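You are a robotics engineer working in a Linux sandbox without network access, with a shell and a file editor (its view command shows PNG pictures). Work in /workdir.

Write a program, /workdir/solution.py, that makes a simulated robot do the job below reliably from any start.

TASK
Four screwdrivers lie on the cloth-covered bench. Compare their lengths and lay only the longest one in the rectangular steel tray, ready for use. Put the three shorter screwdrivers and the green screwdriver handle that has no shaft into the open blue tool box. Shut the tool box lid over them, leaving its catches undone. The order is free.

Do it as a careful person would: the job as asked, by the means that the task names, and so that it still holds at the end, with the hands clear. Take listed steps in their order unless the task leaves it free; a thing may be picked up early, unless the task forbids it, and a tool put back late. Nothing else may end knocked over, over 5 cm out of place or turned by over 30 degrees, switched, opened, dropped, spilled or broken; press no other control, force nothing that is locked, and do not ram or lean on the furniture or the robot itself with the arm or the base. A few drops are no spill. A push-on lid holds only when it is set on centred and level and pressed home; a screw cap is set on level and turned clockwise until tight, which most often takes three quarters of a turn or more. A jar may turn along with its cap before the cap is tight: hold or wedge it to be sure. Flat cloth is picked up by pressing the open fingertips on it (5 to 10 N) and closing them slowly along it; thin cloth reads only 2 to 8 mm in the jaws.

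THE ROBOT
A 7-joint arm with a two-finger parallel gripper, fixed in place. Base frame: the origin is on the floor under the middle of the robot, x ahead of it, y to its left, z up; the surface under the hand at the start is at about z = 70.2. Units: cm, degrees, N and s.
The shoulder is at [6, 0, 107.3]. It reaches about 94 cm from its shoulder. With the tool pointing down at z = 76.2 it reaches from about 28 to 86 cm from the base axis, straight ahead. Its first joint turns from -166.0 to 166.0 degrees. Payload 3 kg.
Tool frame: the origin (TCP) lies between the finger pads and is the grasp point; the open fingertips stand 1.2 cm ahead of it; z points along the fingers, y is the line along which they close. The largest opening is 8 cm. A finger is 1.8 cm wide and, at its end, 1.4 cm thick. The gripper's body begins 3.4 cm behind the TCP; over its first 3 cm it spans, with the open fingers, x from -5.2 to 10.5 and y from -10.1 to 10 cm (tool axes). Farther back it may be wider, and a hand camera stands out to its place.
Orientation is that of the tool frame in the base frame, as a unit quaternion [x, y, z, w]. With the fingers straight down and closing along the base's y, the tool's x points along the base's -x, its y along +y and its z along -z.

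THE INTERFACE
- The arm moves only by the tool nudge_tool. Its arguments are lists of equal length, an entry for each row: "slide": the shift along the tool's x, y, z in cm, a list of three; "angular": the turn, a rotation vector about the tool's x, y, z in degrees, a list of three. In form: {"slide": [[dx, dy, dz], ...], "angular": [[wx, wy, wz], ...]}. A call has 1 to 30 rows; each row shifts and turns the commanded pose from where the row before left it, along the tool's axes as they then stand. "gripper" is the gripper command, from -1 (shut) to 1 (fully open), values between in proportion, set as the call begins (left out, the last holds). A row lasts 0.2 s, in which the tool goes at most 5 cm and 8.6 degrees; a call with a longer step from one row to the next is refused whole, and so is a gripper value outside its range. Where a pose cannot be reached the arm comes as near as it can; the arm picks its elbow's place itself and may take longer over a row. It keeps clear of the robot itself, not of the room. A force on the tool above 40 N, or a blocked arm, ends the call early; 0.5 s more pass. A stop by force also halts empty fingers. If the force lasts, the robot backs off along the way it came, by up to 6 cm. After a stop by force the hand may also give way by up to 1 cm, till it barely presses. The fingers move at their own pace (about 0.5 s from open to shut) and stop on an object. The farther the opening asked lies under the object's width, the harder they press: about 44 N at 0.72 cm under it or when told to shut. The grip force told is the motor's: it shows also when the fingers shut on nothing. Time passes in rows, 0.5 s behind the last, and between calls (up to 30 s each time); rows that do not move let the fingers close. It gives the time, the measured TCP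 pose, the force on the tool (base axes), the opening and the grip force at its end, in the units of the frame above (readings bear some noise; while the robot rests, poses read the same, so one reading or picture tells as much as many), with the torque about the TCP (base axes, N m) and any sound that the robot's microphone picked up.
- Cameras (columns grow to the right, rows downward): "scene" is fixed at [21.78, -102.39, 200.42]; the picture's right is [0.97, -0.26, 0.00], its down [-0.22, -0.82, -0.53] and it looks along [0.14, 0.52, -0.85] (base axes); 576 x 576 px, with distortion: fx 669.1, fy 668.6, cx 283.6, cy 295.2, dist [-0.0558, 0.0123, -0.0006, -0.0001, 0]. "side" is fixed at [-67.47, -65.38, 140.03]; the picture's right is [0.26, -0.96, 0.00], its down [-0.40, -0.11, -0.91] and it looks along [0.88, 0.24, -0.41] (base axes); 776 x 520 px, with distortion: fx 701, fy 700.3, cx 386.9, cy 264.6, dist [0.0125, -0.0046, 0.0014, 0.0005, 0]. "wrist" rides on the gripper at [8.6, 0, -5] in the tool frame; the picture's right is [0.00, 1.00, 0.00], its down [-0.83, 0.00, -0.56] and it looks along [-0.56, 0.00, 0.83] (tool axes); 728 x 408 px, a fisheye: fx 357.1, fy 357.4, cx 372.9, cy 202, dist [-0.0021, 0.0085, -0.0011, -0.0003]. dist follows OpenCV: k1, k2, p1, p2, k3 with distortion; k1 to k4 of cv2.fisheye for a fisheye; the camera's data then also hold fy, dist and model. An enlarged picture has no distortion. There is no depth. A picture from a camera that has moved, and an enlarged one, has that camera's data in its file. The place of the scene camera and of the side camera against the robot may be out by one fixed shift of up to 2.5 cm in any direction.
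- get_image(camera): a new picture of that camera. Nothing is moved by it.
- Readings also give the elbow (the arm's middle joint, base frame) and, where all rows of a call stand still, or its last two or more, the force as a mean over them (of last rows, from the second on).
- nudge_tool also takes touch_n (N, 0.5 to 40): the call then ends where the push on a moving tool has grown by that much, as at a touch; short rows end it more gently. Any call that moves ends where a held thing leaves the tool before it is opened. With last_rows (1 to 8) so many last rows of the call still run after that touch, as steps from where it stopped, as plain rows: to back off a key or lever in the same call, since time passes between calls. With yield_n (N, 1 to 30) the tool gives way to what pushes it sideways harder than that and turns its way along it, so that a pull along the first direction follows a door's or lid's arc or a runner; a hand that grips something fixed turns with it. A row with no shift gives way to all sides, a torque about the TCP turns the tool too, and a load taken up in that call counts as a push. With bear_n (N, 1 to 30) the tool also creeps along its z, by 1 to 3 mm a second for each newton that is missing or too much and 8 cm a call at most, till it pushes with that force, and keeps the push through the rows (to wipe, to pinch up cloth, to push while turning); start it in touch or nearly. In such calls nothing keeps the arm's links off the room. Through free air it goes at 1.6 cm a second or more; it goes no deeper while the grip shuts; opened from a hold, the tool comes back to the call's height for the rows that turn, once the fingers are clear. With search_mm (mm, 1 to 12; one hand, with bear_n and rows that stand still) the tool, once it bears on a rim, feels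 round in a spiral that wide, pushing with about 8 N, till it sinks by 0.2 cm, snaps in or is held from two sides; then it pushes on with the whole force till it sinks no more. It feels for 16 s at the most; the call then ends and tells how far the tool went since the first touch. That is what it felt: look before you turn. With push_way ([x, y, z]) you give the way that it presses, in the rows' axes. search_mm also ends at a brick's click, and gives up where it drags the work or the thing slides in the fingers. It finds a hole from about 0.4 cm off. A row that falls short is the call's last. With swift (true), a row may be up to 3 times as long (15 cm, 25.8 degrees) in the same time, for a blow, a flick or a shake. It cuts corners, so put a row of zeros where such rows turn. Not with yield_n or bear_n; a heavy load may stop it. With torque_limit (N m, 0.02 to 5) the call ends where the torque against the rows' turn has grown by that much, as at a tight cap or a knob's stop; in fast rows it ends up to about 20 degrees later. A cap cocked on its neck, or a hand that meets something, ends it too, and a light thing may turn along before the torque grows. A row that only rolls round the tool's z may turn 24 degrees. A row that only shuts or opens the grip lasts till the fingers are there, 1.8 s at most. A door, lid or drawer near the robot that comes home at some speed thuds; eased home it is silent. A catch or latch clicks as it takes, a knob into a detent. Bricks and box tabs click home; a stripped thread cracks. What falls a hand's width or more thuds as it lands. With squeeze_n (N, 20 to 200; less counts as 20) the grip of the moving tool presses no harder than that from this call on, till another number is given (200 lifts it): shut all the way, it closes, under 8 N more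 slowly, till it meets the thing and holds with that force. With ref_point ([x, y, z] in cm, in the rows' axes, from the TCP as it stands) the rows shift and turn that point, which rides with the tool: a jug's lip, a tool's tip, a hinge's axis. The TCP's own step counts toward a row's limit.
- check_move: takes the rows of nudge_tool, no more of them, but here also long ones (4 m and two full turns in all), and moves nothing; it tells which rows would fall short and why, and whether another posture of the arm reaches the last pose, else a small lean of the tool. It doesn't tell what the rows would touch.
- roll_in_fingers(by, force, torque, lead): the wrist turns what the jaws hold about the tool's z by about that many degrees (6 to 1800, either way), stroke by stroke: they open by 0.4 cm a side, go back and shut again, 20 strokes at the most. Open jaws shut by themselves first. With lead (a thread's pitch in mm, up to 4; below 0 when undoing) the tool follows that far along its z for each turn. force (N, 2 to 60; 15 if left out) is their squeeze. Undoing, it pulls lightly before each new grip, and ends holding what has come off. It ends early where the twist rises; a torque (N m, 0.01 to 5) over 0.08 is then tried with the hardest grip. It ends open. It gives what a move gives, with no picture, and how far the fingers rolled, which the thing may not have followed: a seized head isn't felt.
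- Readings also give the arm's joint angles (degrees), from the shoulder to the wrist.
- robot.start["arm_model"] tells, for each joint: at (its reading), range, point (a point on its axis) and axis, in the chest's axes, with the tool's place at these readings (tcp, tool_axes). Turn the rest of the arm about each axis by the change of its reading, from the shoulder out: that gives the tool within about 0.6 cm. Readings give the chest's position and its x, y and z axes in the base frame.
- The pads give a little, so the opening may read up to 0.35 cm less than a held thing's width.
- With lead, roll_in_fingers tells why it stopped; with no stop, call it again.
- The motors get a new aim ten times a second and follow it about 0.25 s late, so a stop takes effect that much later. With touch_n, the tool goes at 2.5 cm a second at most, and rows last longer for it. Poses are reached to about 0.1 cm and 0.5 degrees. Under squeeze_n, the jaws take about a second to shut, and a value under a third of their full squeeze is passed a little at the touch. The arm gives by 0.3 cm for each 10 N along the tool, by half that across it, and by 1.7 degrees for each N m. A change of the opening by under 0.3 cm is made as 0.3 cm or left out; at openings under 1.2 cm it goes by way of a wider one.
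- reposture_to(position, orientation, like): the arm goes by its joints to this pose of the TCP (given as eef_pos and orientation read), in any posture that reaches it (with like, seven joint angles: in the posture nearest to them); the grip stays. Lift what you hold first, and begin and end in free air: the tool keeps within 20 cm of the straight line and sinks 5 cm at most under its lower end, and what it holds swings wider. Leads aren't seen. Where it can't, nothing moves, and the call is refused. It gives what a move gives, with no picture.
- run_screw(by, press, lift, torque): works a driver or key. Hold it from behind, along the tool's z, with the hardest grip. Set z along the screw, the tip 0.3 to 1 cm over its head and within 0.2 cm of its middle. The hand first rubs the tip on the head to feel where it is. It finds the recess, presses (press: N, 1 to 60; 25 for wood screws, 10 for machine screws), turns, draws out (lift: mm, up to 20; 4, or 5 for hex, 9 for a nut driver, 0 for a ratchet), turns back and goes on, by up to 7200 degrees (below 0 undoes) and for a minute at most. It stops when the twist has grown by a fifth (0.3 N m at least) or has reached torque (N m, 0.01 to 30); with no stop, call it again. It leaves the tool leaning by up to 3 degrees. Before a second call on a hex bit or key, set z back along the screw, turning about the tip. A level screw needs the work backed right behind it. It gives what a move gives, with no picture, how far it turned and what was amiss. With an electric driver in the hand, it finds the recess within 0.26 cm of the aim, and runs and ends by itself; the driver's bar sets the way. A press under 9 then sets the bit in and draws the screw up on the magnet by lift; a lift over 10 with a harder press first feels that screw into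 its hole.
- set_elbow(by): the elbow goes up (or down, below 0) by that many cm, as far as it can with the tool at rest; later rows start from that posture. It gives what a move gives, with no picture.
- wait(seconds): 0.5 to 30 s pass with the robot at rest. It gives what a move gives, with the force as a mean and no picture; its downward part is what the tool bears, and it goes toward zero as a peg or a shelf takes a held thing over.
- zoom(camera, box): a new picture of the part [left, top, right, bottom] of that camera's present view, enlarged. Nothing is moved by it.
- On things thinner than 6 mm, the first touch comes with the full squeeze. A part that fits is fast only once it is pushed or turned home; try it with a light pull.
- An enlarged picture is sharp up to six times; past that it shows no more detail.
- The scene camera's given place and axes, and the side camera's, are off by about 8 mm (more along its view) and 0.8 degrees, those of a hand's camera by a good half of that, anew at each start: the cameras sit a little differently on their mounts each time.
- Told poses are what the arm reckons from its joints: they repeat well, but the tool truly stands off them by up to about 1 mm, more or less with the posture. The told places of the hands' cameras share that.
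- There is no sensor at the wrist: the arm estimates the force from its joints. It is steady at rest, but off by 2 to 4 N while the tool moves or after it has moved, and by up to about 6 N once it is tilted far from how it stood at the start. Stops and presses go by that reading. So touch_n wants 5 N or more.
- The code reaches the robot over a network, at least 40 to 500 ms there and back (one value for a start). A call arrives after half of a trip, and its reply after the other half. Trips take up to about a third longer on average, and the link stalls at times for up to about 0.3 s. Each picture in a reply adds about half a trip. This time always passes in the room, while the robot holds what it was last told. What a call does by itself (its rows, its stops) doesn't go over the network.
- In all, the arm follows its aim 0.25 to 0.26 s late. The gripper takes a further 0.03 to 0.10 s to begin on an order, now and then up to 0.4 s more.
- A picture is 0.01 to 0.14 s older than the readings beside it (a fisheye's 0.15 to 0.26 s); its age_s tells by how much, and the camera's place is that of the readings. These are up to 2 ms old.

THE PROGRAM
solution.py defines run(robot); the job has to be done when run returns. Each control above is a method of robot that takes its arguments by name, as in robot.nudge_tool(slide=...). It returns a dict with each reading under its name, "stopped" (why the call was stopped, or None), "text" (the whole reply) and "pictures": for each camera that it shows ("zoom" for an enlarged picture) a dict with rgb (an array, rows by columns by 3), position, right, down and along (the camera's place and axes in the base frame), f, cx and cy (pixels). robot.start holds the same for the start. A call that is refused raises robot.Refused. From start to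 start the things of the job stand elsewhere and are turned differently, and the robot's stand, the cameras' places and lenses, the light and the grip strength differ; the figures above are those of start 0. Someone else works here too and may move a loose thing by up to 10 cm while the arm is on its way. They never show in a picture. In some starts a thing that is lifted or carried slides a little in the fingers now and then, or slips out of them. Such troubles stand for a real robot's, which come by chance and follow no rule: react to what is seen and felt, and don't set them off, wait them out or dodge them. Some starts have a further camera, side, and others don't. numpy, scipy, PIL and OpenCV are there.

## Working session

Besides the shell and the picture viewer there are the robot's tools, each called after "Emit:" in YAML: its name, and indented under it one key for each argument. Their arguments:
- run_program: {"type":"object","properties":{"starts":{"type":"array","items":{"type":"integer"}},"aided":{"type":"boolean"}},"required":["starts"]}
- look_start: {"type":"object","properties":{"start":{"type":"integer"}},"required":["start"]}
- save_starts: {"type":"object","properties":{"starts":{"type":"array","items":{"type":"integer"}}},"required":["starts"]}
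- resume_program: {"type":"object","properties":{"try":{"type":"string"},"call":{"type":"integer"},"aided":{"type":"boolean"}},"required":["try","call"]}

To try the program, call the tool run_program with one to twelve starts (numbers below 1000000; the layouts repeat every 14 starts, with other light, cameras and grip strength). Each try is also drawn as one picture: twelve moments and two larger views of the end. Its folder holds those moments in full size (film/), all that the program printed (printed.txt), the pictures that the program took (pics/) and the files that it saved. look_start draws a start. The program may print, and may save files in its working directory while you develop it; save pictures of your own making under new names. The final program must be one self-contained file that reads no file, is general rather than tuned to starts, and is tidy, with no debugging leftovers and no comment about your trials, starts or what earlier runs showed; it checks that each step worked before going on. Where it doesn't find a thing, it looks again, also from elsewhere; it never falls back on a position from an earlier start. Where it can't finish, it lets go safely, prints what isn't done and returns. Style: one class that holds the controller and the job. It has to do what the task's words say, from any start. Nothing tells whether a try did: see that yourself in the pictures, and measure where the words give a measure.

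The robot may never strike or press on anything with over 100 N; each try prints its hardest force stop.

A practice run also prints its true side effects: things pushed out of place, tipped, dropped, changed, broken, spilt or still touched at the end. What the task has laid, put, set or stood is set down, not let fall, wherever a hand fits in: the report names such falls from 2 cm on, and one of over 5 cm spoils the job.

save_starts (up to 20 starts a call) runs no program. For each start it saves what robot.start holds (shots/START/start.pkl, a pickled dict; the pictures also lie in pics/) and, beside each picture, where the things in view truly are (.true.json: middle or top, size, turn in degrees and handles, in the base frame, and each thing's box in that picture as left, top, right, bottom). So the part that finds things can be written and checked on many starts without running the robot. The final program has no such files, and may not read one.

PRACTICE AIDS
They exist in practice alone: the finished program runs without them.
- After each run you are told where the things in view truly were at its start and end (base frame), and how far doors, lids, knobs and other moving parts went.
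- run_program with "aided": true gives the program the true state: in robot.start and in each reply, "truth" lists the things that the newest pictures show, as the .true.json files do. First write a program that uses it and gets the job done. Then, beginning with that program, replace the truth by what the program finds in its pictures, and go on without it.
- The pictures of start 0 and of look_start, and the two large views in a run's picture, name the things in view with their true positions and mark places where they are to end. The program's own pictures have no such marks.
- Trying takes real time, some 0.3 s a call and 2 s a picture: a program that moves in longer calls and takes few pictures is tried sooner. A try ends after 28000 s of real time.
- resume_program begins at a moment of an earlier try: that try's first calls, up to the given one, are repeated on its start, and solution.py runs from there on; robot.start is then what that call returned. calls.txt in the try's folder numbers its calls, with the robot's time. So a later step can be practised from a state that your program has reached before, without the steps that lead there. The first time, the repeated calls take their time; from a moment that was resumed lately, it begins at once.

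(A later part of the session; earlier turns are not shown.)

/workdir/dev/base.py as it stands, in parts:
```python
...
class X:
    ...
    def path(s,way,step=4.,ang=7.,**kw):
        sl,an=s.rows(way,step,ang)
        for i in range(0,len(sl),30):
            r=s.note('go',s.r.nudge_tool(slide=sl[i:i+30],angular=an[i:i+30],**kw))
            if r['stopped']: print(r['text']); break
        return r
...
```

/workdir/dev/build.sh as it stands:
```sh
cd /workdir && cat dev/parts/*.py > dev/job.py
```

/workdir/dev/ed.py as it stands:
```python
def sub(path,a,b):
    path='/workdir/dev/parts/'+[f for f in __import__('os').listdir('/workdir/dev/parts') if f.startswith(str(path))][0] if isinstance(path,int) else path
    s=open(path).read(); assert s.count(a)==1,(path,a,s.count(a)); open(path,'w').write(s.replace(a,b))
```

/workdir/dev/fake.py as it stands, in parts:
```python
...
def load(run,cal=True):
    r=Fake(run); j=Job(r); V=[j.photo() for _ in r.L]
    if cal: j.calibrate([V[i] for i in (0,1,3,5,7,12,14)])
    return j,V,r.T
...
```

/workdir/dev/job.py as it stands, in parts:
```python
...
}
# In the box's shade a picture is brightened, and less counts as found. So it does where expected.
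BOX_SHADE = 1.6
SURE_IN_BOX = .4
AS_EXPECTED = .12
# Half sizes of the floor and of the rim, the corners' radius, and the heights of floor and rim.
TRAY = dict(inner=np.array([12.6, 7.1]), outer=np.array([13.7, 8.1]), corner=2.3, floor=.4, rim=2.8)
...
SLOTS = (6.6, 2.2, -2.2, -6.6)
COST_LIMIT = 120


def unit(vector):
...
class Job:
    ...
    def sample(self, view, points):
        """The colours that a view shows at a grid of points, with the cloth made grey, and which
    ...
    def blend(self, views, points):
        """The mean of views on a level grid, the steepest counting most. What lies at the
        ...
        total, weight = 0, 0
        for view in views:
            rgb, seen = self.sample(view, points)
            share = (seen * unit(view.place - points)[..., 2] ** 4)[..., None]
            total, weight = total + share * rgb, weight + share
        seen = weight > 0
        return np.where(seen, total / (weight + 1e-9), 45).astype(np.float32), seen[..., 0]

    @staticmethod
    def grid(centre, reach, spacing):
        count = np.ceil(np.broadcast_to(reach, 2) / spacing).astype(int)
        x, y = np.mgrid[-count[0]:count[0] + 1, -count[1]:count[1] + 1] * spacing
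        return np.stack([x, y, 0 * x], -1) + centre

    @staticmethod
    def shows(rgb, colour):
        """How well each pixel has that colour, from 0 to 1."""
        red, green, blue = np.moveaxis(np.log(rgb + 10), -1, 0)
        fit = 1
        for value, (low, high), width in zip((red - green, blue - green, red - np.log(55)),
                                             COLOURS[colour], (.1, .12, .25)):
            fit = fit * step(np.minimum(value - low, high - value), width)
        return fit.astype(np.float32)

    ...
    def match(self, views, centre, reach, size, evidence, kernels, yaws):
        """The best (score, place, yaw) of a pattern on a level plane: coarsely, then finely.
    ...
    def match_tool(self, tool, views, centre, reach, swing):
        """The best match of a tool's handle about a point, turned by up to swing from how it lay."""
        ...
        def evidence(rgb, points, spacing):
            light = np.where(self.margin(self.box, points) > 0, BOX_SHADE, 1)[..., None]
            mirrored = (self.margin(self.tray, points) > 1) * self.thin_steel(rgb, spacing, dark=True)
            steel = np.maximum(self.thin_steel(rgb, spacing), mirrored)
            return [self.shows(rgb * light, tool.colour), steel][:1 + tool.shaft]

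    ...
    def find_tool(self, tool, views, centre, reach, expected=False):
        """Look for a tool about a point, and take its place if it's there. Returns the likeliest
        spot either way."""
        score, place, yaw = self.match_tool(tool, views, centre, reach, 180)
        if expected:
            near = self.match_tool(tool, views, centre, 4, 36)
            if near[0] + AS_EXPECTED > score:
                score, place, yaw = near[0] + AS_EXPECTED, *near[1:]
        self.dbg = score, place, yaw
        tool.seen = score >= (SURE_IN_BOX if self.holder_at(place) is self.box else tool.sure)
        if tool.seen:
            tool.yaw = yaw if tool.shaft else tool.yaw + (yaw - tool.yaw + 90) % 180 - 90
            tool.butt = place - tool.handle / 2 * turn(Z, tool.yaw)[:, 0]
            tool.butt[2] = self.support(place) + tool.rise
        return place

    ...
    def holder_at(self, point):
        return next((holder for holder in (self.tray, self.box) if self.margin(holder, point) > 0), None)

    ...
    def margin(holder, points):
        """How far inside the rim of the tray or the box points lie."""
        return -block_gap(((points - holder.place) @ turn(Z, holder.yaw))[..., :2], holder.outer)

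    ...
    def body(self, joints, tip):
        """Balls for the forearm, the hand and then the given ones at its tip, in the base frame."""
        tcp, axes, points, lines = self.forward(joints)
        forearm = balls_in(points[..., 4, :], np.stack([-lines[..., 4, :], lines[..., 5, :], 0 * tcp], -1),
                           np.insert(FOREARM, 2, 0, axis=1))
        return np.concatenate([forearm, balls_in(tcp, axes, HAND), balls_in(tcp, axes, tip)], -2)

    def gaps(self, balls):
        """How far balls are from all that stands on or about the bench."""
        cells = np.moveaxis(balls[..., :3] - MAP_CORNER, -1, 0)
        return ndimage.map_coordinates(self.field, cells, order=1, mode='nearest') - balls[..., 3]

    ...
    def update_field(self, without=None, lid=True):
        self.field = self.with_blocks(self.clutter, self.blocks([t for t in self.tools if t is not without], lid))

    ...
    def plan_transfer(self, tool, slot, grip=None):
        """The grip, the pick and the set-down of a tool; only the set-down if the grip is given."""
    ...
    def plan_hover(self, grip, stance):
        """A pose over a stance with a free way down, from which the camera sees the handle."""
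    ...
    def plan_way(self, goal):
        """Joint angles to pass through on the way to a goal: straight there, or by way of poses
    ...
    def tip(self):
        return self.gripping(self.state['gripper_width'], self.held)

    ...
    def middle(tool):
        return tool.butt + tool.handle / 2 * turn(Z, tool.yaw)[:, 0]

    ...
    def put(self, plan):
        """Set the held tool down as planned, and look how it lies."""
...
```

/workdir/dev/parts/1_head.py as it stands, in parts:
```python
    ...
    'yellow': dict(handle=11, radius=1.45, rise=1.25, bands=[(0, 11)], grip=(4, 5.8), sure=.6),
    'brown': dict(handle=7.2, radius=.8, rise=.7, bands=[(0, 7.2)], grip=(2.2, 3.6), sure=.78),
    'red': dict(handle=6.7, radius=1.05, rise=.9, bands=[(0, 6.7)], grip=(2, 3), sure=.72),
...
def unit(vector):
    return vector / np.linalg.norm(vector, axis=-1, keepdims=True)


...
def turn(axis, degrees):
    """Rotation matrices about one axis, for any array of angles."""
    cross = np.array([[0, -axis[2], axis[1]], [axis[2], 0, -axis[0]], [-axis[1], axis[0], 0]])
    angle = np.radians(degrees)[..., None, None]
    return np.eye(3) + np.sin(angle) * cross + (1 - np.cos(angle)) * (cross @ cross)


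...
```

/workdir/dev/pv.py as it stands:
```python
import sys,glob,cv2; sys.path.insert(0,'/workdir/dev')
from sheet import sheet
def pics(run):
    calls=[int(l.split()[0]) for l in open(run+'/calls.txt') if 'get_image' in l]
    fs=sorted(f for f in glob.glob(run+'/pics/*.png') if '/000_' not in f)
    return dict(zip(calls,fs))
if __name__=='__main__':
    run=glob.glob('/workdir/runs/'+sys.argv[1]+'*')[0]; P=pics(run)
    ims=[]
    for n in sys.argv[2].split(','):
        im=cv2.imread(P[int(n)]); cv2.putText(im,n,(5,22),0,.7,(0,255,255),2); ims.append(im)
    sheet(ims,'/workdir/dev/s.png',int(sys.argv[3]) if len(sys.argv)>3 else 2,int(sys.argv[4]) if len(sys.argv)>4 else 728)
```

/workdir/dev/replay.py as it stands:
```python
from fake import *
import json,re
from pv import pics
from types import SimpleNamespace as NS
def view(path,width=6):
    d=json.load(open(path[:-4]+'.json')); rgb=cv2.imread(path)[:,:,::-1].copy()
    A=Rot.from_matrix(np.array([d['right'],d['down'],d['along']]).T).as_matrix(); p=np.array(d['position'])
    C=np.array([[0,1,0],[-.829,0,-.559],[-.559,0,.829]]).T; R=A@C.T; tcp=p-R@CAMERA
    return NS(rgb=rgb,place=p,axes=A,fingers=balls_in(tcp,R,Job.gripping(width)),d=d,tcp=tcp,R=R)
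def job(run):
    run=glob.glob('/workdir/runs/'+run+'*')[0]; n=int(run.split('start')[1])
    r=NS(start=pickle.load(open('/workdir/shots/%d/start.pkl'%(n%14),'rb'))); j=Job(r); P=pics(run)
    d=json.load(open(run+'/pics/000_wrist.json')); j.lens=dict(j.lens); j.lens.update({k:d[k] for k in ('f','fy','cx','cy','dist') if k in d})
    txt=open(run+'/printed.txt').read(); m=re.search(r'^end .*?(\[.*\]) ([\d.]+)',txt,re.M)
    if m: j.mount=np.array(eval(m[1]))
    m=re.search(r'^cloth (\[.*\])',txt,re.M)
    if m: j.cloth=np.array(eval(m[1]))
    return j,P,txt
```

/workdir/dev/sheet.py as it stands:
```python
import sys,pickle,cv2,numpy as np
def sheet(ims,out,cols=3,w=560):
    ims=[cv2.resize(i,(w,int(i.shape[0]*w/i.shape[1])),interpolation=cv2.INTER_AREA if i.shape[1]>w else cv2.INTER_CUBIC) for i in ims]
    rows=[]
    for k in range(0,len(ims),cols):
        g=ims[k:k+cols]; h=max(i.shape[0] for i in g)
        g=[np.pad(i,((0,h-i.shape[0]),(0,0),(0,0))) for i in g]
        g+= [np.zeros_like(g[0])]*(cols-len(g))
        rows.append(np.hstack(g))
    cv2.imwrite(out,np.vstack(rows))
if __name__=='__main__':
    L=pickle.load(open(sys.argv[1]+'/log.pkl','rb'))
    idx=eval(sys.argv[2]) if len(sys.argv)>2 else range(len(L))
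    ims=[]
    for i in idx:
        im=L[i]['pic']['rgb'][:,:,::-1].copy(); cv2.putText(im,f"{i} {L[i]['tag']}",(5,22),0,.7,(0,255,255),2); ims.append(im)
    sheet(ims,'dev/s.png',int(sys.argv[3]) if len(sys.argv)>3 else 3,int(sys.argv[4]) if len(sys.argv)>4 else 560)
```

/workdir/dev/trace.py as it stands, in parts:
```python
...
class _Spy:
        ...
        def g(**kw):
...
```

View /tmp/a.png

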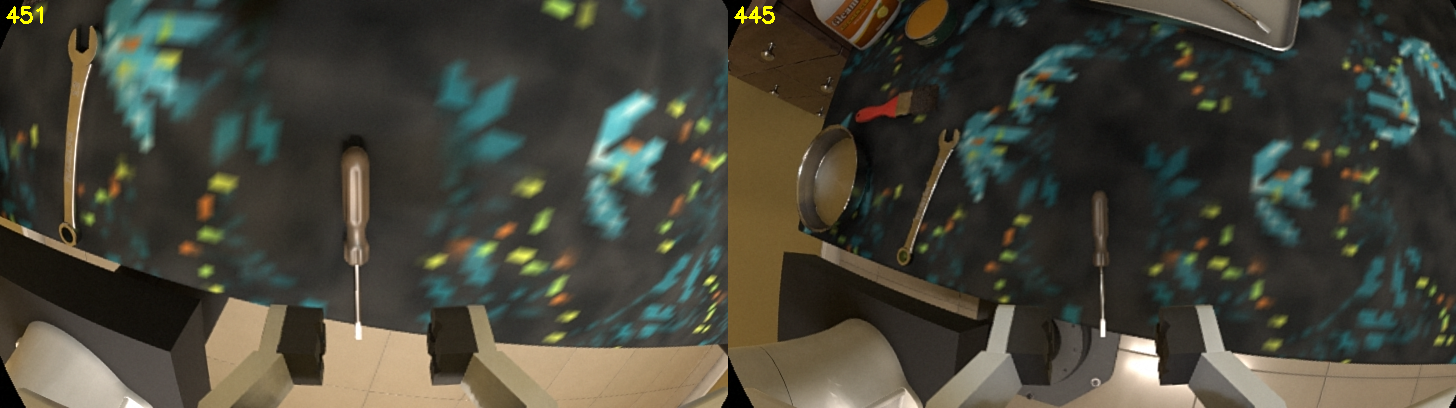

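View /workdir/runs/017_start65/film.png

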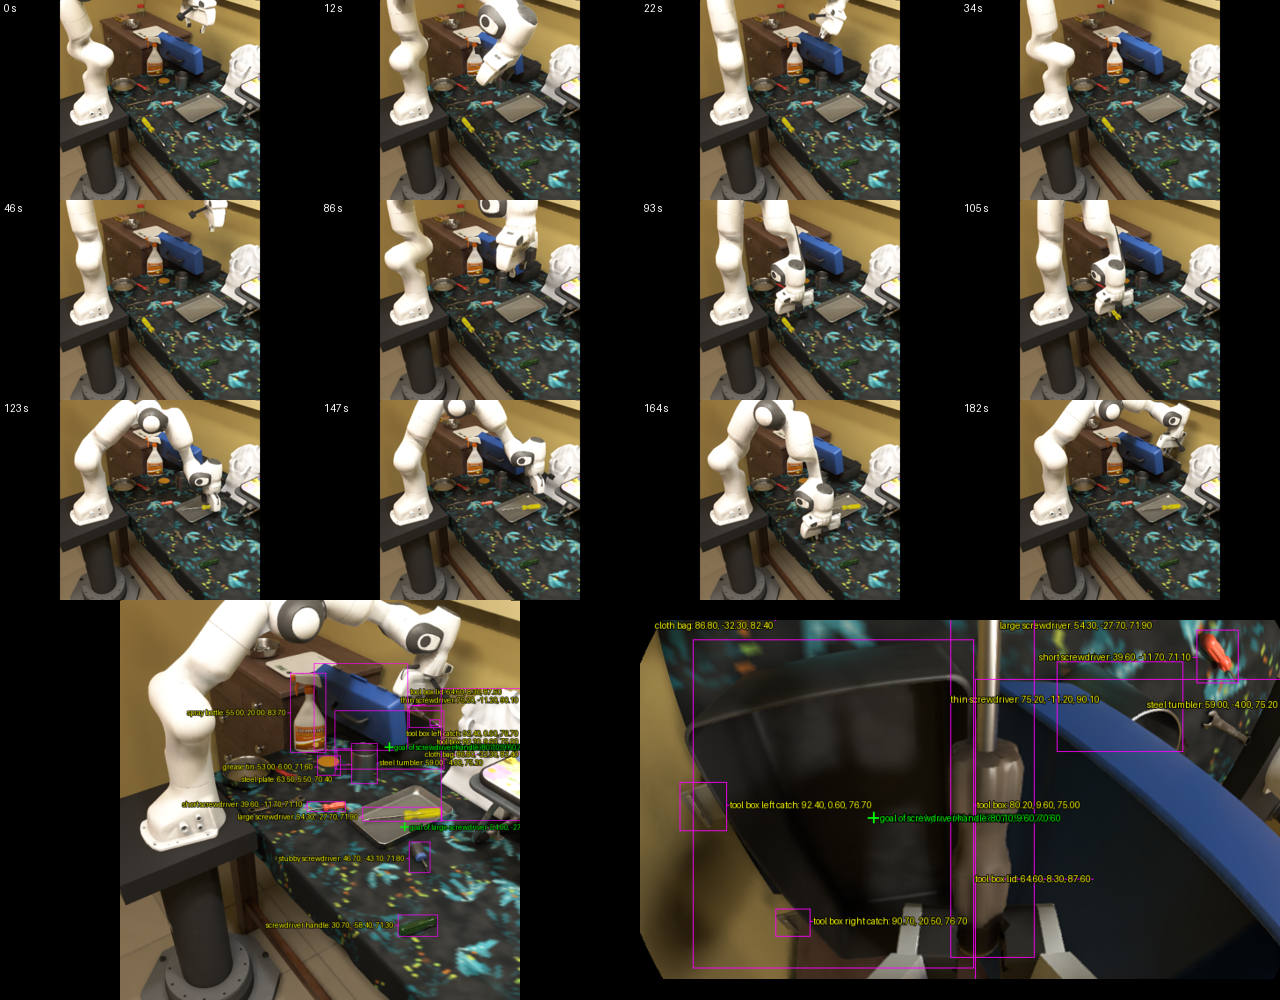

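```bash
cd /workdir; cat > /tmp/a.py <<'E'
import sys; sys.path.insert(0,'/workdir/dev')
from replay import *
run='017_start67'
j,P,txt=job(run); d=glob.glob('/workdir/runs/'+run+'*')[0]
st=sorted(glob.glob(d+'/state*.pkl')); s=pickle.load(open(st[-1],'rb'))
j.box,j.tray,j.tools=s['box'],s['tray'],s['tools']; t=j.tools[1]
ims=[]
for n in (451,445):
    v=view(P[n],3.2); pts=j.grid(j.middle(t),7,.04); rgb,seen=j.sample(v,pts)
    sh=j.shows(rgb,'brown'); ims+= [np.clip(rgb*1.5,0,255).astype(np.uint8)[...,::-1]*seen[...,None],cv2.cvtColor((sh*255).astype(np.uint8),8)]
    ax=turn(Z,t.yaw); p=np.array([[j.middle(t)+ax@[x,y,0] for x in np.linspace(-2,2,5)] for y in np.linspace(-.6,.6,7)])
    c=j.sample(v,p)[0].mean(1); L=np.log(c+10); print(np.c_[c.round(),(L[:,0]-L[:,1]).round(2),(L[:,2]-L[:,1]).round(2),(L[:,0]-np.log(55)).round(2)])
cv2.imwrite('/tmp/a.png',np.hstack(ims))
E
python3 /tmp/a.py; tail -8 runs/017_start65/calls.txt | cut -c1-330; ls runs/017_start65 runs/017_start65/film
```

```text
[[ 1.00000000e+02  8.10000000e+01  6.40000000e+01  1.89999998e-01
  -2.09999993e-01  6.90000000e-01]
 [ 1.42000000e+02  1.12000000e+02  8.80000000e+01  2.19999999e-01
  -2.19999999e-01  1.02000000e+00]
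 [ 2.53000000e+02  2.22000000e+02  2.05000000e+02  1.19999997e-01
  -7.99999982e-02  1.56000000e+00]
 [ 2.67000000e+02  2.37000000e+02  2.19000000e+02  1.19999997e-01
  -7.00000003e-02  1.62000000e+00]
 [ 2.39000000e+02  2.07000000e+02  1.88000000e+02  1.40000001e-01
  -9.00000036e-02  1.51000000e+00]
 [ 1.77000000e+02  1.45000000e+02  1.19000000e+02  1.89999998e-01
  -1.80000007e-01  1.22000000e+00]
 [ 1.37000000e+02  1.09000000e+02  8.40000000e+01  2.19999999e-01
  -2.30000004e-01  9.90000000e-01]]
[[ 8.20000000e+01  6.80000000e+01  5.50000000e+01  1.70000002e-01
  -1.89999998e-01  5.20000000e-01]
 [ 1.19000000e+02  1.03000000e+02  9.10000000e+01  1.40000001e-01
  -1.09999999e-01  8.50000000e-01]
 [ 1.33000000e+02  1.16000000e+02  1.04000000e+02  1.29999995e-01
  -1.00000001e-01  9.60000000e-01]
 [ 1.33000000e+02  1.15000000e+02  1.02000000e+02  1.29999995e-01
  -1.19999997e-01  9.60000000e-01]
 [ 1.15000000e+02  9.80000000e+01  8.30000000e+01  1.50000006e-01
  -1.50000006e-01  8.20000000e-01]
 [ 8.60000000e+01  6.90000000e+01  5.40000000e+01  1.89999998e-01
  -2.09999993e-01  5.50000000e-01]
 [ 6.90000000e+01  5.80000000e+01  4.80000000e+01  1.50000006e-01
  -1.59999996e-01  3.70000000e-01]]
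89 163.5 s nudge_tool
90 164.5 s nudge_tool
91 165.5 s wait
92 170.8 s nudge_tool
93 176.0 s reposture_to
94 178.4 s reposture_to
95 180.6 s reposture_to
96 182.1 s reposture_to
runs/017_start65:
big.pkl.gz
calls.txt
film
film.png
pics
printed.txt
solution.py
state057.pkl
state081.pkl
state092.pkl
state096.pkl

runs/017_start65/film:
00_0s.png
01_12s.png
02_22s.png
03_34s.png
04_46s.png
05_86s.png
06_93s.png
07_105s.png
08_123s.png
09_147s.png
10_164s.png
11_182s.png
```

View /tmp/a.png

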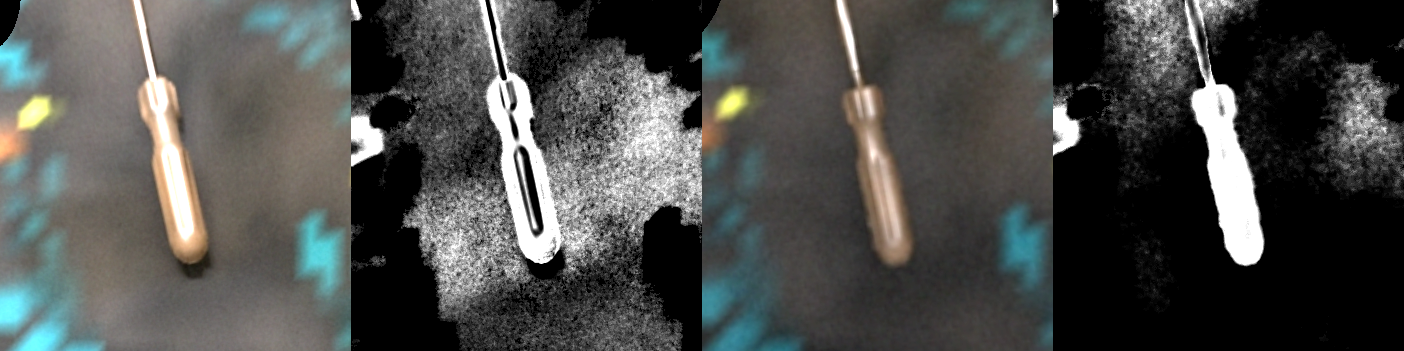

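```bash
cd /workdir; cat > /tmp/a.py <<'E'
import sys; sys.path.insert(0,'/workdir/dev')
from replay import *
for run in ['017_start67','017_start66','015_start58']:
    j,P,txt=job(run); d=glob.glob('/workdir/runs/'+run+'*')[0]
    st=sorted(glob.glob(d+'/state*.pkl')); s=pickle.load(open(st[-1],'rb'))
    j.box,j.tray,j.tools=s['box'],s['tray'],s['tools']
    print(run,j.cloth); out=[]
    for n in list(P)[:44:2]:
        v=view(P[n],3.2); pts=j.grid(np.array([45,-30,70.2]),(35,60),.5); rgb,seen=j.sample(v,pts)
        seen&=(unit(v.place-pts)[...,2]>.75)&(j.margin(j.box,pts)<-6)&(j.margin(j.tray,pts)<-1)
        c=rgb[seen]
        out.append((n,int(v.place[2]-70),int(v.rgb.mean()),int(np.median(v.rgb)),np.percentile(c,35,axis=0).round().astype(int).tolist() if len(c)>100 else None))
    print(out)
print(json.load(open(P[n][:-4]+'.json')).keys())
E
python3 /tmp/a.py
```

```text
017_start67 [33. 33. 31.]
[(5, 42, 52, 36, [42, 42, 39]), (11, 48, 82, 82, [49, 49, 46]), (17, 48, 68, 48, [48, 49, 45]), (23, 48, 56, 37, [44, 44, 41]), (29, 48, 63, 45, [42, 42, 39]), (35, 52, 69, 59, [50, 40, 26]), (41, 52, 77, 58, [45, 46, 44]), (47, 52, 85, 61, [49, 50, 49]), (53, 52, 93, 87, [59, 61, 60]), (62, 18, 81, 61, [65, 65, 57]), (76, 18, 82, 71, [45, 46, 46]), (90, 34, 88, 62, [59, 59, 55]), (96, 34, 54, 39, [45, 46, 45]), (110, 34, 81, 56, [53, 53, 51]), (117, 34, 53, 39, [45, 46, 44]), (131, 34, 84, 58, [55, 55, 52]), (138, 34, 54, 40, [46, 48, 45]), (150, 34, 86, 60, [57, 56, 54]), (157, 34, 59, 44, [50, 53, 51]), (169, 34, 89, 62, [59, 59, 55]), (175, 34, 56, 41, [48, 49, 46]), (191, 17, 77, 63, [76, 74, 71])]
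017_start66 [38. 39. 38.]
[(5, 42, 61, 45, [45, 44, 40]), (11, 48, 81, 79, [44, 44, 41]), (17, 48, 77, 58, [51, 52, 49]), (23, 48, 69, 50, [50, 50, 45]), (29, 48, 69, 52, [52, 48, 43]), (35, 52, 72, 61, [71, 53, 40]), (41, 52, 76, 57, [51, 47, 44]), (47, 52, 78, 54, [49, 51, 49]), (53, 52, 76, 64, [47, 50, 49]), (62, 18, 55, 42, [46, 47, 44]), (76, 18, 84, 60, [50, 51, 51]), (83, 35, 77, 48, [37, 40, 38]), (93, 19, 64, 49, [39, 40, 40]), (108, 22, 43, 33, [42, 38, 32]), (124, 21, 36, 29, [34, 41, 36]), (139, 18, 48, 44, [44, 47, 43]), (156, 20, 38, 28, None), (175, 22, 46, 38, [39, 39, 37]), (185, 33, 70, 36, [31, 32, 32]), (192, 33, 52, 39, [33, 33, 32]), (199, 50, 73, 50, [45, 46, 44]), (205, 50, 66, 52, [49, 45, 38])]
015_start58 [36. 37. 35.]
[(5, 42, 59, 41, [41, 43, 40]), (11, 48, 93, 96, [50, 51, 48]), (17, 48, 83, 60, [51, 52, 50]), (23, 48, 75, 48, [50, 51, 48]), (29, 48, 78, 55, [48, 49, 46]), (35, 52, 78, 67, [48, 41, 27]), (41, 52, 96, 72, [55, 57, 57]), (47, 52, 96, 69, [49, 52, 51]), (53, 52, 94, 89, [52, 56, 55]), (63, 19, 82, 61, [58, 58, 51]), (77, 19, 80, 52, [50, 51, 50]), (94, 21, 40, 34, [12, 13, 10]), (107, 21, 65, 45, [48, 49, 46]), (123, 22, 43, 34, [36, 41, 39]), (137, 34, 54, 36, [38, 39, 39]), (146, 34, 96, 64, [54, 57, 57]), (157, 35, 79, 53, [50, 55, 54]), (163, 34, 84, 54, [50, 54, 53]), (173, 35, 81, 54, [50, 54, 54]), (179, 34, 92, 60, [55, 58, 57]), (195, 22, 37, 29, [26, 30, 31]), (211, 22, 71, 51, [52, 54, 51])]
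dict_keys(['position', 'right', 'down', 'along', 'f', 'cx', 'cy', 'fy', 'dist', 'model', 'age_s'])
```

```bash
cd /workdir; cat > /tmp/e2.py <<'E'
import sys; sys.path.insert(0,'/workdir/dev')
from ed import sub
sub(1,"""# In the box's shade a picture is brightened, and less counts as found. So it does where expected.
BOX_SHADE = 1.6
SURE_IN_BOX = .4
AS_EXPECTED = .12
""","""# Less counts as found in the box's shade, and where a tool is expected to lie.
SURE_IN_BOX = .4
SURE_IF_EXPECTED = .3
""")
sub(4,"""            light = np.where(self.margin(self.box, points) > 0, BOX_SHADE, 1)[..., None]
""","")
sub(4,"self.shows(rgb * light, tool.colour)","self.shows(self.evenly_lit(rgb, spacing), tool.colour)")
sub(4,"""        if expected:
            near = self.match_tool(tool, views, centre, 4, 36)
            if near[0] + AS_EXPECTED > score:
                score, place, yaw = near[0] + AS_EXPECTED, *near[1:]
        self.dbg = score, place, yaw
        tool.seen = score >= (SURE_IN_BOX if self.holder_at(place) is self.box else tool.sure)
""","""        sure = SURE_IN_BOX if self.holder_at(place) is self.box else tool.sure
        if expected:
            near = self.match_tool(tool, views, centre, 4, 36)
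            if score < max(sure, near[0] + .15):
                (score, place, yaw), sure = near, SURE_IF_EXPECTED
        self.dbg = score, place, yaw
        tool.seen = score >= sure
""")
sub(3,'''    @staticmethod
    def shows(rgb, colour):''','''    @staticmethod
    def evenly_lit(rgb, spacing):
        """A picture with the sheen on the ground dimmed and the shade brightened."""
        ground = cv2.medianBlur(np.clip(rgb[..., 0], 1, 255).astype(np.uint8), int(8 / spacing) | 1)
        return rgb * np.clip(LEVEL / ground, GLO, 1.6)[..., None]

    @staticmethod
    def shows(rgb, colour):''')
sub(1,"COST_LIMIT = 120\n","COST_LIMIT = 120\nLEVEL, GLO = 48, .6\n")
E
python3 /tmp/e2.py; sh dev/build.sh; head -12 dev/fake.py
cat > dev/t_find.py <<'E'
import sys; sys.path.insert(0,'/workdir/dev')
from replay import *
import job as J
res={}
for d in [g for a in sys.argv[1:] for g in sorted(glob.glob('/workdir/runs/'+a+'*'))]:
    run=d.split('/')[-1]; j,P,txt=job(run)
    s=pickle.load(open(sorted(glob.glob(d+'/state*.pkl'))[0],'rb')); j.box,j.tray,j.tools=s['box'],s['tray'],s['tools']
    T={t.colour:t for t in j.tools}; K=list(P); cnt={}
    for l in txt.split('\n'):
        m=re.match(r'  find (\d+) (\w+) (\d+) (\S+) (\[.*?\]) (\S+) \((\[.*?\])',l)
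        if not m or np.abs(eval(m[7])[:2]).max()>1.5: continue
        n,c,k=int(m[1]),m[2],int(m[3]); key=(c,k); cnt[key]=cnt.get(key,0)+1
        if cnt[key]>3: continue
        i=K.index(n); views=[view(P[q],0 if k>3 else 2*T[c].radius+1) for q in K[i-k+1:i+1]]
        t=T[c]; t.yaw=float(m[6]); p=np.array(eval(m[5])+[71]); h=j.holder_at(p)
        if k>3:
            bl=j.blend; 
            def hide(v,pts,bl=bl):
                rgb,seen=bl(v,pts); return rgb,seen&(np.linalg.norm((pts-p)[...,:2],axis=-1)>t.handle/2+1)
            j.blend=hide; f=j.match_tool(t,views,np.array([54,-25,70.2]),(42,66),180)[0]; del j.blend
            res.setdefault((c,'FALSE'),[]).append(round(float(f),2))
        sc=j.match_tool(t,views,p,2,12)[0]
        res.setdefault((c,('bench' if h is None else h.name)+str(k)),[]).append(round(float(sc),2))
pickle.dump(res,open('/tmp/tf_%s.pkl'%sys.argv[1],'wb'))
E
cat > dev/tf.sh <<'E'
cd /workdir; sh dev/build.sh; export OMP_NUM_THREADS=1 OPENBLAS_NUM_THREADS=1; python3 dev/t_find.py 015 & python3 dev/t_find.py 017; wait
python3 -c "
import pickle
a,b=(pickle.load(open('/tmp/tf_%s.pkl'%k,'rb')) for k in ('015','017'))
for k in sorted({*a,*b}):
    v=sorted(a.get(k,[])+b.get(k,[])); print(k,len(v),v[-4:] if k[1]=='FALSE' else v[:4],v[len(v)//2])"
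E
time sh dev/tf.sh
```

```text
import sys,pickle,glob,time,os; sys.path.insert(0,'/workdir/dev')
os.system('sh /workdir/dev/build.sh')
import numpy as np,cv2
from scipy.spatial.transform import Rotation as Rot
from job import *
from sheet import sheet
if not hasattr(Job,'tcp'):
    Job.tcp=property(lambda s:np.array(s.state['eef_pos'])); Job.axes=property(lambda s:Rot.from_quat(s.state['orientation']).as_matrix())
    Job.fingers=staticmethod(lambda w:np.vstack([(FINGER+[0,w/2,0,0])*[1,s,1,1] for s in (1,-1)]))
NAMES={'yellow':'large screwdriver','brown':'thin screwdriver','red':'short screwdriver','green':'screwdriver handle','blue':'stubby screwdriver'}
class Fake:
    Refused=ValueError
('blue', 'FALSE') 12 [0.34, 0.35, 0.35, 0.35] 0.34
('blue', 'bench1') 13 [0.55, 0.7, 0.73, 0.78] 0.91
('blue', 'bench16') 12 [0.62, 0.69, 0.75, 0.79] 1.01
('blue', 'bench3') 3 [0.91, 0.94, 1.04] 0.94
('blue', 'tool box1') 10 [0.74, 0.76, 0.77, 0.77] 0.86
('blue', 'tool box2') 13 [0.76, 0.79, 0.8, 0.82] 0.85
('brown', 'FALSE') 12 [0.56, 0.6, 0.66, 0.73] 0.55
('brown', 'bench1') 14 [0.91, 0.95, 0.96, 0.96] 1.01
('brown', 'bench16') 12 [0.99, 0.99, 1.06, 1.06] 1.07
('brown', 'bench2') 1 [0.58] 0.58
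('brown', 'bench3') 3 [1.05, 1.05, 1.08] 1.05
('brown', 'tool box1') 9 [0.39, 0.52, 0.55, 0.57] 0.59
('brown', 'tool box2') 10 [0.43, 0.45, 0.52, 0.52] 0.59
('brown', 'tool box3') 1 [0.36] 0.36
('green', 'FALSE') 12 [0.13, 0.14, 0.15, 0.23] 0.11
('green', 'bench1') 13 [0.42, 0.42, 0.43, 0.67] 0.76
('green', 'bench16') 12 [0.74, 0.78, 0.78, 0.81] 0.83
('green', 'bench3') 3 [0.74, 0.75, 0.75] 0.75
('green', 'tool box1') 10 [0.77, 0.78, 0.84, 0.84] 0.85
('green', 'tool box2') 13 [0.78, 0.8, 0.81, 0.81] 0.84
('red', 'FALSE') 12 [0.56, 0.56, 0.57, 0.58] 0.56
('red', 'bench1') 11 [0.74, 0.94, 1.07, 1.09] 1.15
('red', 'bench16') 12 [1.0, 1.05, 1.07, 1.08] 1.11
('red', 'tool box1') 11 [0.73, 0.87, 0.9, 0.91] 0.95
('red', 'tool box2') 13 [0.96, 1.02, 1.05, 1.07] 1.11
('yellow', 'FALSE') 12 [0.33, 0.33, 0.33, 0.35] 0.33
('yellow', 'bench1') 12 [0.71, 0.99, 1.01, 1.02] 1.09
('yellow', 'bench16') 12 [1.07, 1.07, 1.09, 1.09] 1.11
('yellow', 'tray1') 12 [0.42, 0.87, 0.92, 0.94] 0.98
('yellow', 'tray2') 13 [1.01, 1.05, 1.05, 1.06] 1.06
('yellow', 'tray3') 1 [1.03] 1.03
real	2m36.240s
user	4m35.492s
sys	0m5.386s
```

```bash
cd /workdir; cat > /tmp/a.py <<'E'
import sys; sys.path.insert(0,'/workdir/dev')
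from replay import *
ims=[];ms=[]
for d in sorted(glob.glob('/workdir/runs/01[57]*')):
    run=d.split('/')[-1]; j,P,txt=job(run)
    s=pickle.load(open(sorted(glob.glob(d+'/state*.pkl'))[0],'rb')); j.box,j.tray,j.tools=s['box'],s['tray'],s['tools']; K=list(P)
    for l in txt.split('\n'):
        m=re.match(r'  find (\d+) brown (2) (\S+) (\[.*?\]) (\S+)',l)
        if m and eval(m[4])[0]>69 and len(ims)<7:
            i=K.index(int(m[1])); views=[view(P[q],4) for q in K[i-1:i+1]]
            pts=j.grid(np.array(eval(m[4])+[71.3]),7,.07); rgb,seen=j.blend(views,pts); e=j.evenly_lit(rgb,.07)
            ims.append(np.clip(e*1.5,0,255).astype(np.uint8)[...,::-1]); ms.append(cv2.cvtColor((j.shows(e,'brown')*255).astype(np.uint8),8))
            print(run,m[3],np.median(rgb.reshape(-1,3),0).round(),rgb[95:106,95:106].mean((0,1)).round()); break
cv2.imwrite('/tmp/a.png',np.vstack([np.hstack(ims),np.hstack(ms)]))
E
python3 /tmp/a.py
```

```text
015_start58 0.73 [54. 52. 50.] [70. 61. 55.]
015_start59 0.68 [43. 38. 34.] [66. 55. 49.]
015_start60 0.73 [48. 46. 45.] [61. 55. 49.]
015_start61 0.69 [54. 52. 51.] [71. 63. 57.]
015_start62 0.57 [48. 45. 43.] [60. 51. 46.]
015_start63 0.75 [56. 53. 51.] [69. 59. 51.]
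017_start64 0.91 [55. 53. 53.] [71. 62. 57.]
```

View /tmp/a.png

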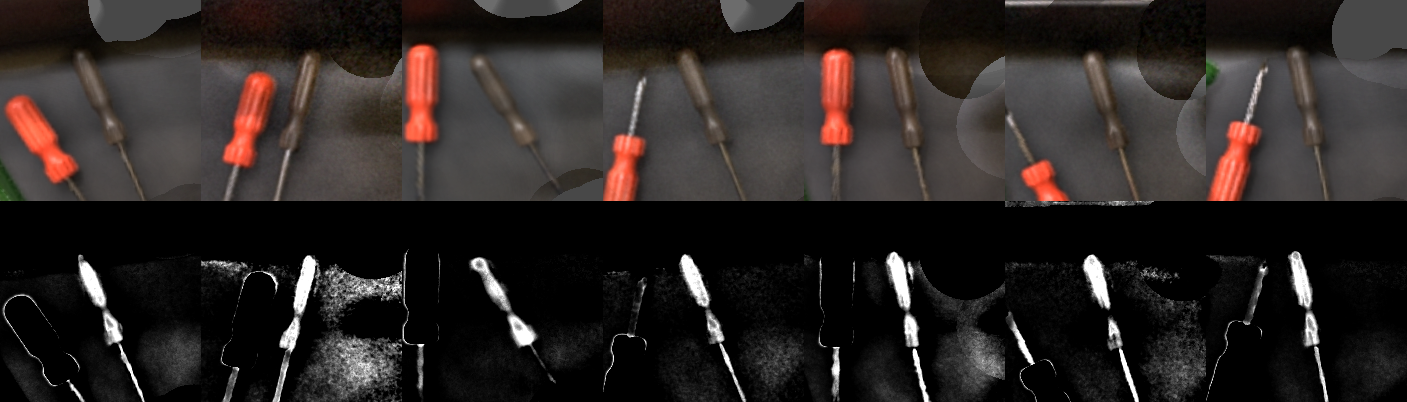

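```bash
cd /workdir; cat > /tmp/e2.py <<'E'
import sys; sys.path.insert(0,'/workdir/dev')
from ed import sub
sub(1,"""# Less counts as found in the box's shade, and where a tool is expected to lie.
""","""# In the box's shade a picture is brightened, and less counts as found. So it does where expected.
BOX_SHADE = 1.5
""")
sub(4,"""            mirrored = (""","""            lit = self.evenly_lit(rgb, spacing) * np.where(self.margin(self.box, points) > 0, BOX_SHADE, 1)[..., None]
            mirrored = (""")
sub(4,"self.shows(self.evenly_lit(rgb, spacing), tool.colour)","self.shows(lit, tool.colour)")
sub(3,"np.clip(LEVEL / ground, GLO, 1.6)","np.clip(48 / ground, .6, 1.4)")
sub(1,"LEVEL, GLO = 48, .6\n","")
sub(1,"grip=(2.2, 3.6), sure=.78","grip=(2.2, 3.6), sure=.82")
E
python3 /tmp/e2.py; sh dev/tf.sh | grep -E "brown|green|FALSE"
cat > /tmp/b.py <<'E'
import sys; sys.path.insert(0,'/workdir/dev')
from replay import *
import gzip
def load(run,n):
    j,P,txt=job(run); d=glob.glob('/workdir/runs/'+run+'*')[0]
    big=pickle.load(gzip.open(d+'/big.pkl.gz')); big['clutter']=big['clutter'].astype(np.float32)
    j.__dict__.update(big); j.__dict__.update(pickle.load(open(d+'/state%03d.pkl'%n,'rb'))); j.update_field(); return j
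E
cat /tmp/b.py | tail -5 >> dev/replay.py
cat > /tmp/a.py <<'E'
import sys; sys.path.insert(0,'/workdir/dev')
from replay import *
np.set_printoptions(precision=1,suppress=True,linewidth=200)
j=load('017_start65',96); j.update_field(without=j.held.tool); print(j.state['text']); q=np.array(j.state['joint angles'])
b=j.body(q,j.tip()); g=j.gaps(b); o=np.argsort(g)[:6]; print(o,g[o],b[o]); print(j.box)
j=load('017_start65',92); j.update_field(without=j.held.tool); p=j.plan_transfer(j.held.tool,j.held.tool.slot,j.held); h=j.plan_hover(p.grip,p.put); print(p.put.joints,p.put.tcp,h.tcp,h.joints,h.cost)
print(np.array(j.plan_way(h.joints)),j.dbg)
E
python3 /tmp/a.py
```

```text
('blue', 'FALSE') 12 [0.34, 0.35, 0.35, 0.35] 0.34
('brown', 'FALSE') 12 [0.56, 0.6, 0.66, 0.73] 0.55
('brown', 'bench1') 14 [0.91, 0.95, 0.96, 0.96] 1.01
('brown', 'bench16') 12 [0.99, 0.99, 1.06, 1.06] 1.07
('brown', 'bench2') 1 [0.58] 0.58
('brown', 'bench3') 3 [1.05, 1.05, 1.08] 1.05
('brown', 'tool box1') 9 [0.49, 0.49, 0.5, 0.51] 0.52
('brown', 'tool box2') 10 [0.53, 0.62, 0.63, 0.68] 0.69
('brown', 'tool box3') 1 [0.67] 0.67
('green', 'FALSE') 12 [0.13, 0.14, 0.15, 0.23] 0.11
('green', 'bench1') 13 [0.42, 0.42, 0.43, 0.67] 0.76
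('green', 'bench16') 12 [0.74, 0.78, 0.78, 0.81] 0.83
('green', 'bench3') 3 [0.74, 0.75, 0.75] 0.75
('green', 'tool box1') 10 [0.74, 0.77, 0.79, 0.82] 0.84
('green', 'tool box2') 13 [0.74, 0.77, 0.77, 0.79] 0.83
('red', 'FALSE') 12 [0.56, 0.56, 0.57, 0.58] 0.56
('yellow', 'FALSE') 12 [0.33, 0.33, 0.33, 0.35] 0.33
t: 182.1
eef_pos: [75.16, -6.38, 92.18]
orientation: [0.725, -0.677, -0.127, 0.027]
force: [-1.0, 1.5, 0.1]
wrist_torque: [-0.09, -0.14, 0.17]
gripper_width: 1.22
grip_force: 40.7
joint angles: [-5.3, 43.7, -2.3, 73.4, 7.8, 76.6, -103.8]
elbow: [33.6, -2.9, 124.4]
chest position: [0.02, 0.01, 107.3]
chest axes: [[1.0, 0.0001, 0.0], [-0.0001, 1.0, 0.0], [0.0, 0.0, 1.0]]
stops so far: 1, the hardest at 40 N
stopped: the force on the tool passed its limit at 40 N (the readings are from after the stop); the commanded pose is now the measured one
[38 26 29 24 32 56] [0.2 0.3 0.4 1.7 1.9 3.2] [[ 80.5  -9.7 115.9   4.6]
 [ 68.6  -7.8  99.2   2.2]
 [ 67.3  -7.7  98.4   1.2]
 [ 71.2  -7.6  98.6   2.2]
 [ 77.2 -16.6  97.6   2.1]
 [ 75.6 -17.7  89.7   0.3]]
namespace(name='tool box', place=array([80.1,  9.3, 70.2]), yaw=np.float64(94.42952531976638), lid=np.float64(104.25649547393475), inner=array([17.3,  8.2]), outer=array([17.9,  8.8]), corner=1, floor=0.4, rim=9.4)
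[  11.7   74.    -2.    41.6   12.5   86.1 -139.5] [75.6 17.1 76.7] [76.4 11.1 85. ] [   7.3   64.    -2.    47.7   10.6   90.7 -142.9] 1.6736672531082912
[[ -47.3   11.1   -8.   147.     4.8   22.9   40.5]
 [ -47.9  -13.7   -8.   140.9   -2.    53.5   45.6]
 [   7.3   64.    -2.    47.7   10.6   90.7 -142.9]
 [   7.3   64.    -2.    47.7   10.6   90.7 -142.9]] (array([19,  0]), array([0, 0]), np.float64(66.73498600659035), np.float64(0.12345399856567418))
```

```bash
cd /workdir; cat > /tmp/a.py <<'E'
import cv2,numpy as np,glob
a=cv2.imread('runs/017_start65/film/11_182s.png'); print(a.shape)
fs=sorted(glob.glob('runs/017_start65/pics/000*.png')); print(fs)
ims=[a]+[cv2.imread(f) for f in fs if 'wrist' not in f]
ims=[cv2.resize(i,None,fx=520/i.shape[0],fy=520/i.shape[0]) for i in ims]
cv2.imwrite('/tmp/a.png',np.hstack(ims))
E
python3 /tmp/a.py
```

```text
(400, 640, 3)
['runs/017_start65/pics/000_scene.png', 'runs/017_start65/pics/000_side.png', 'runs/017_start65/pics/000_wrist.png']
```

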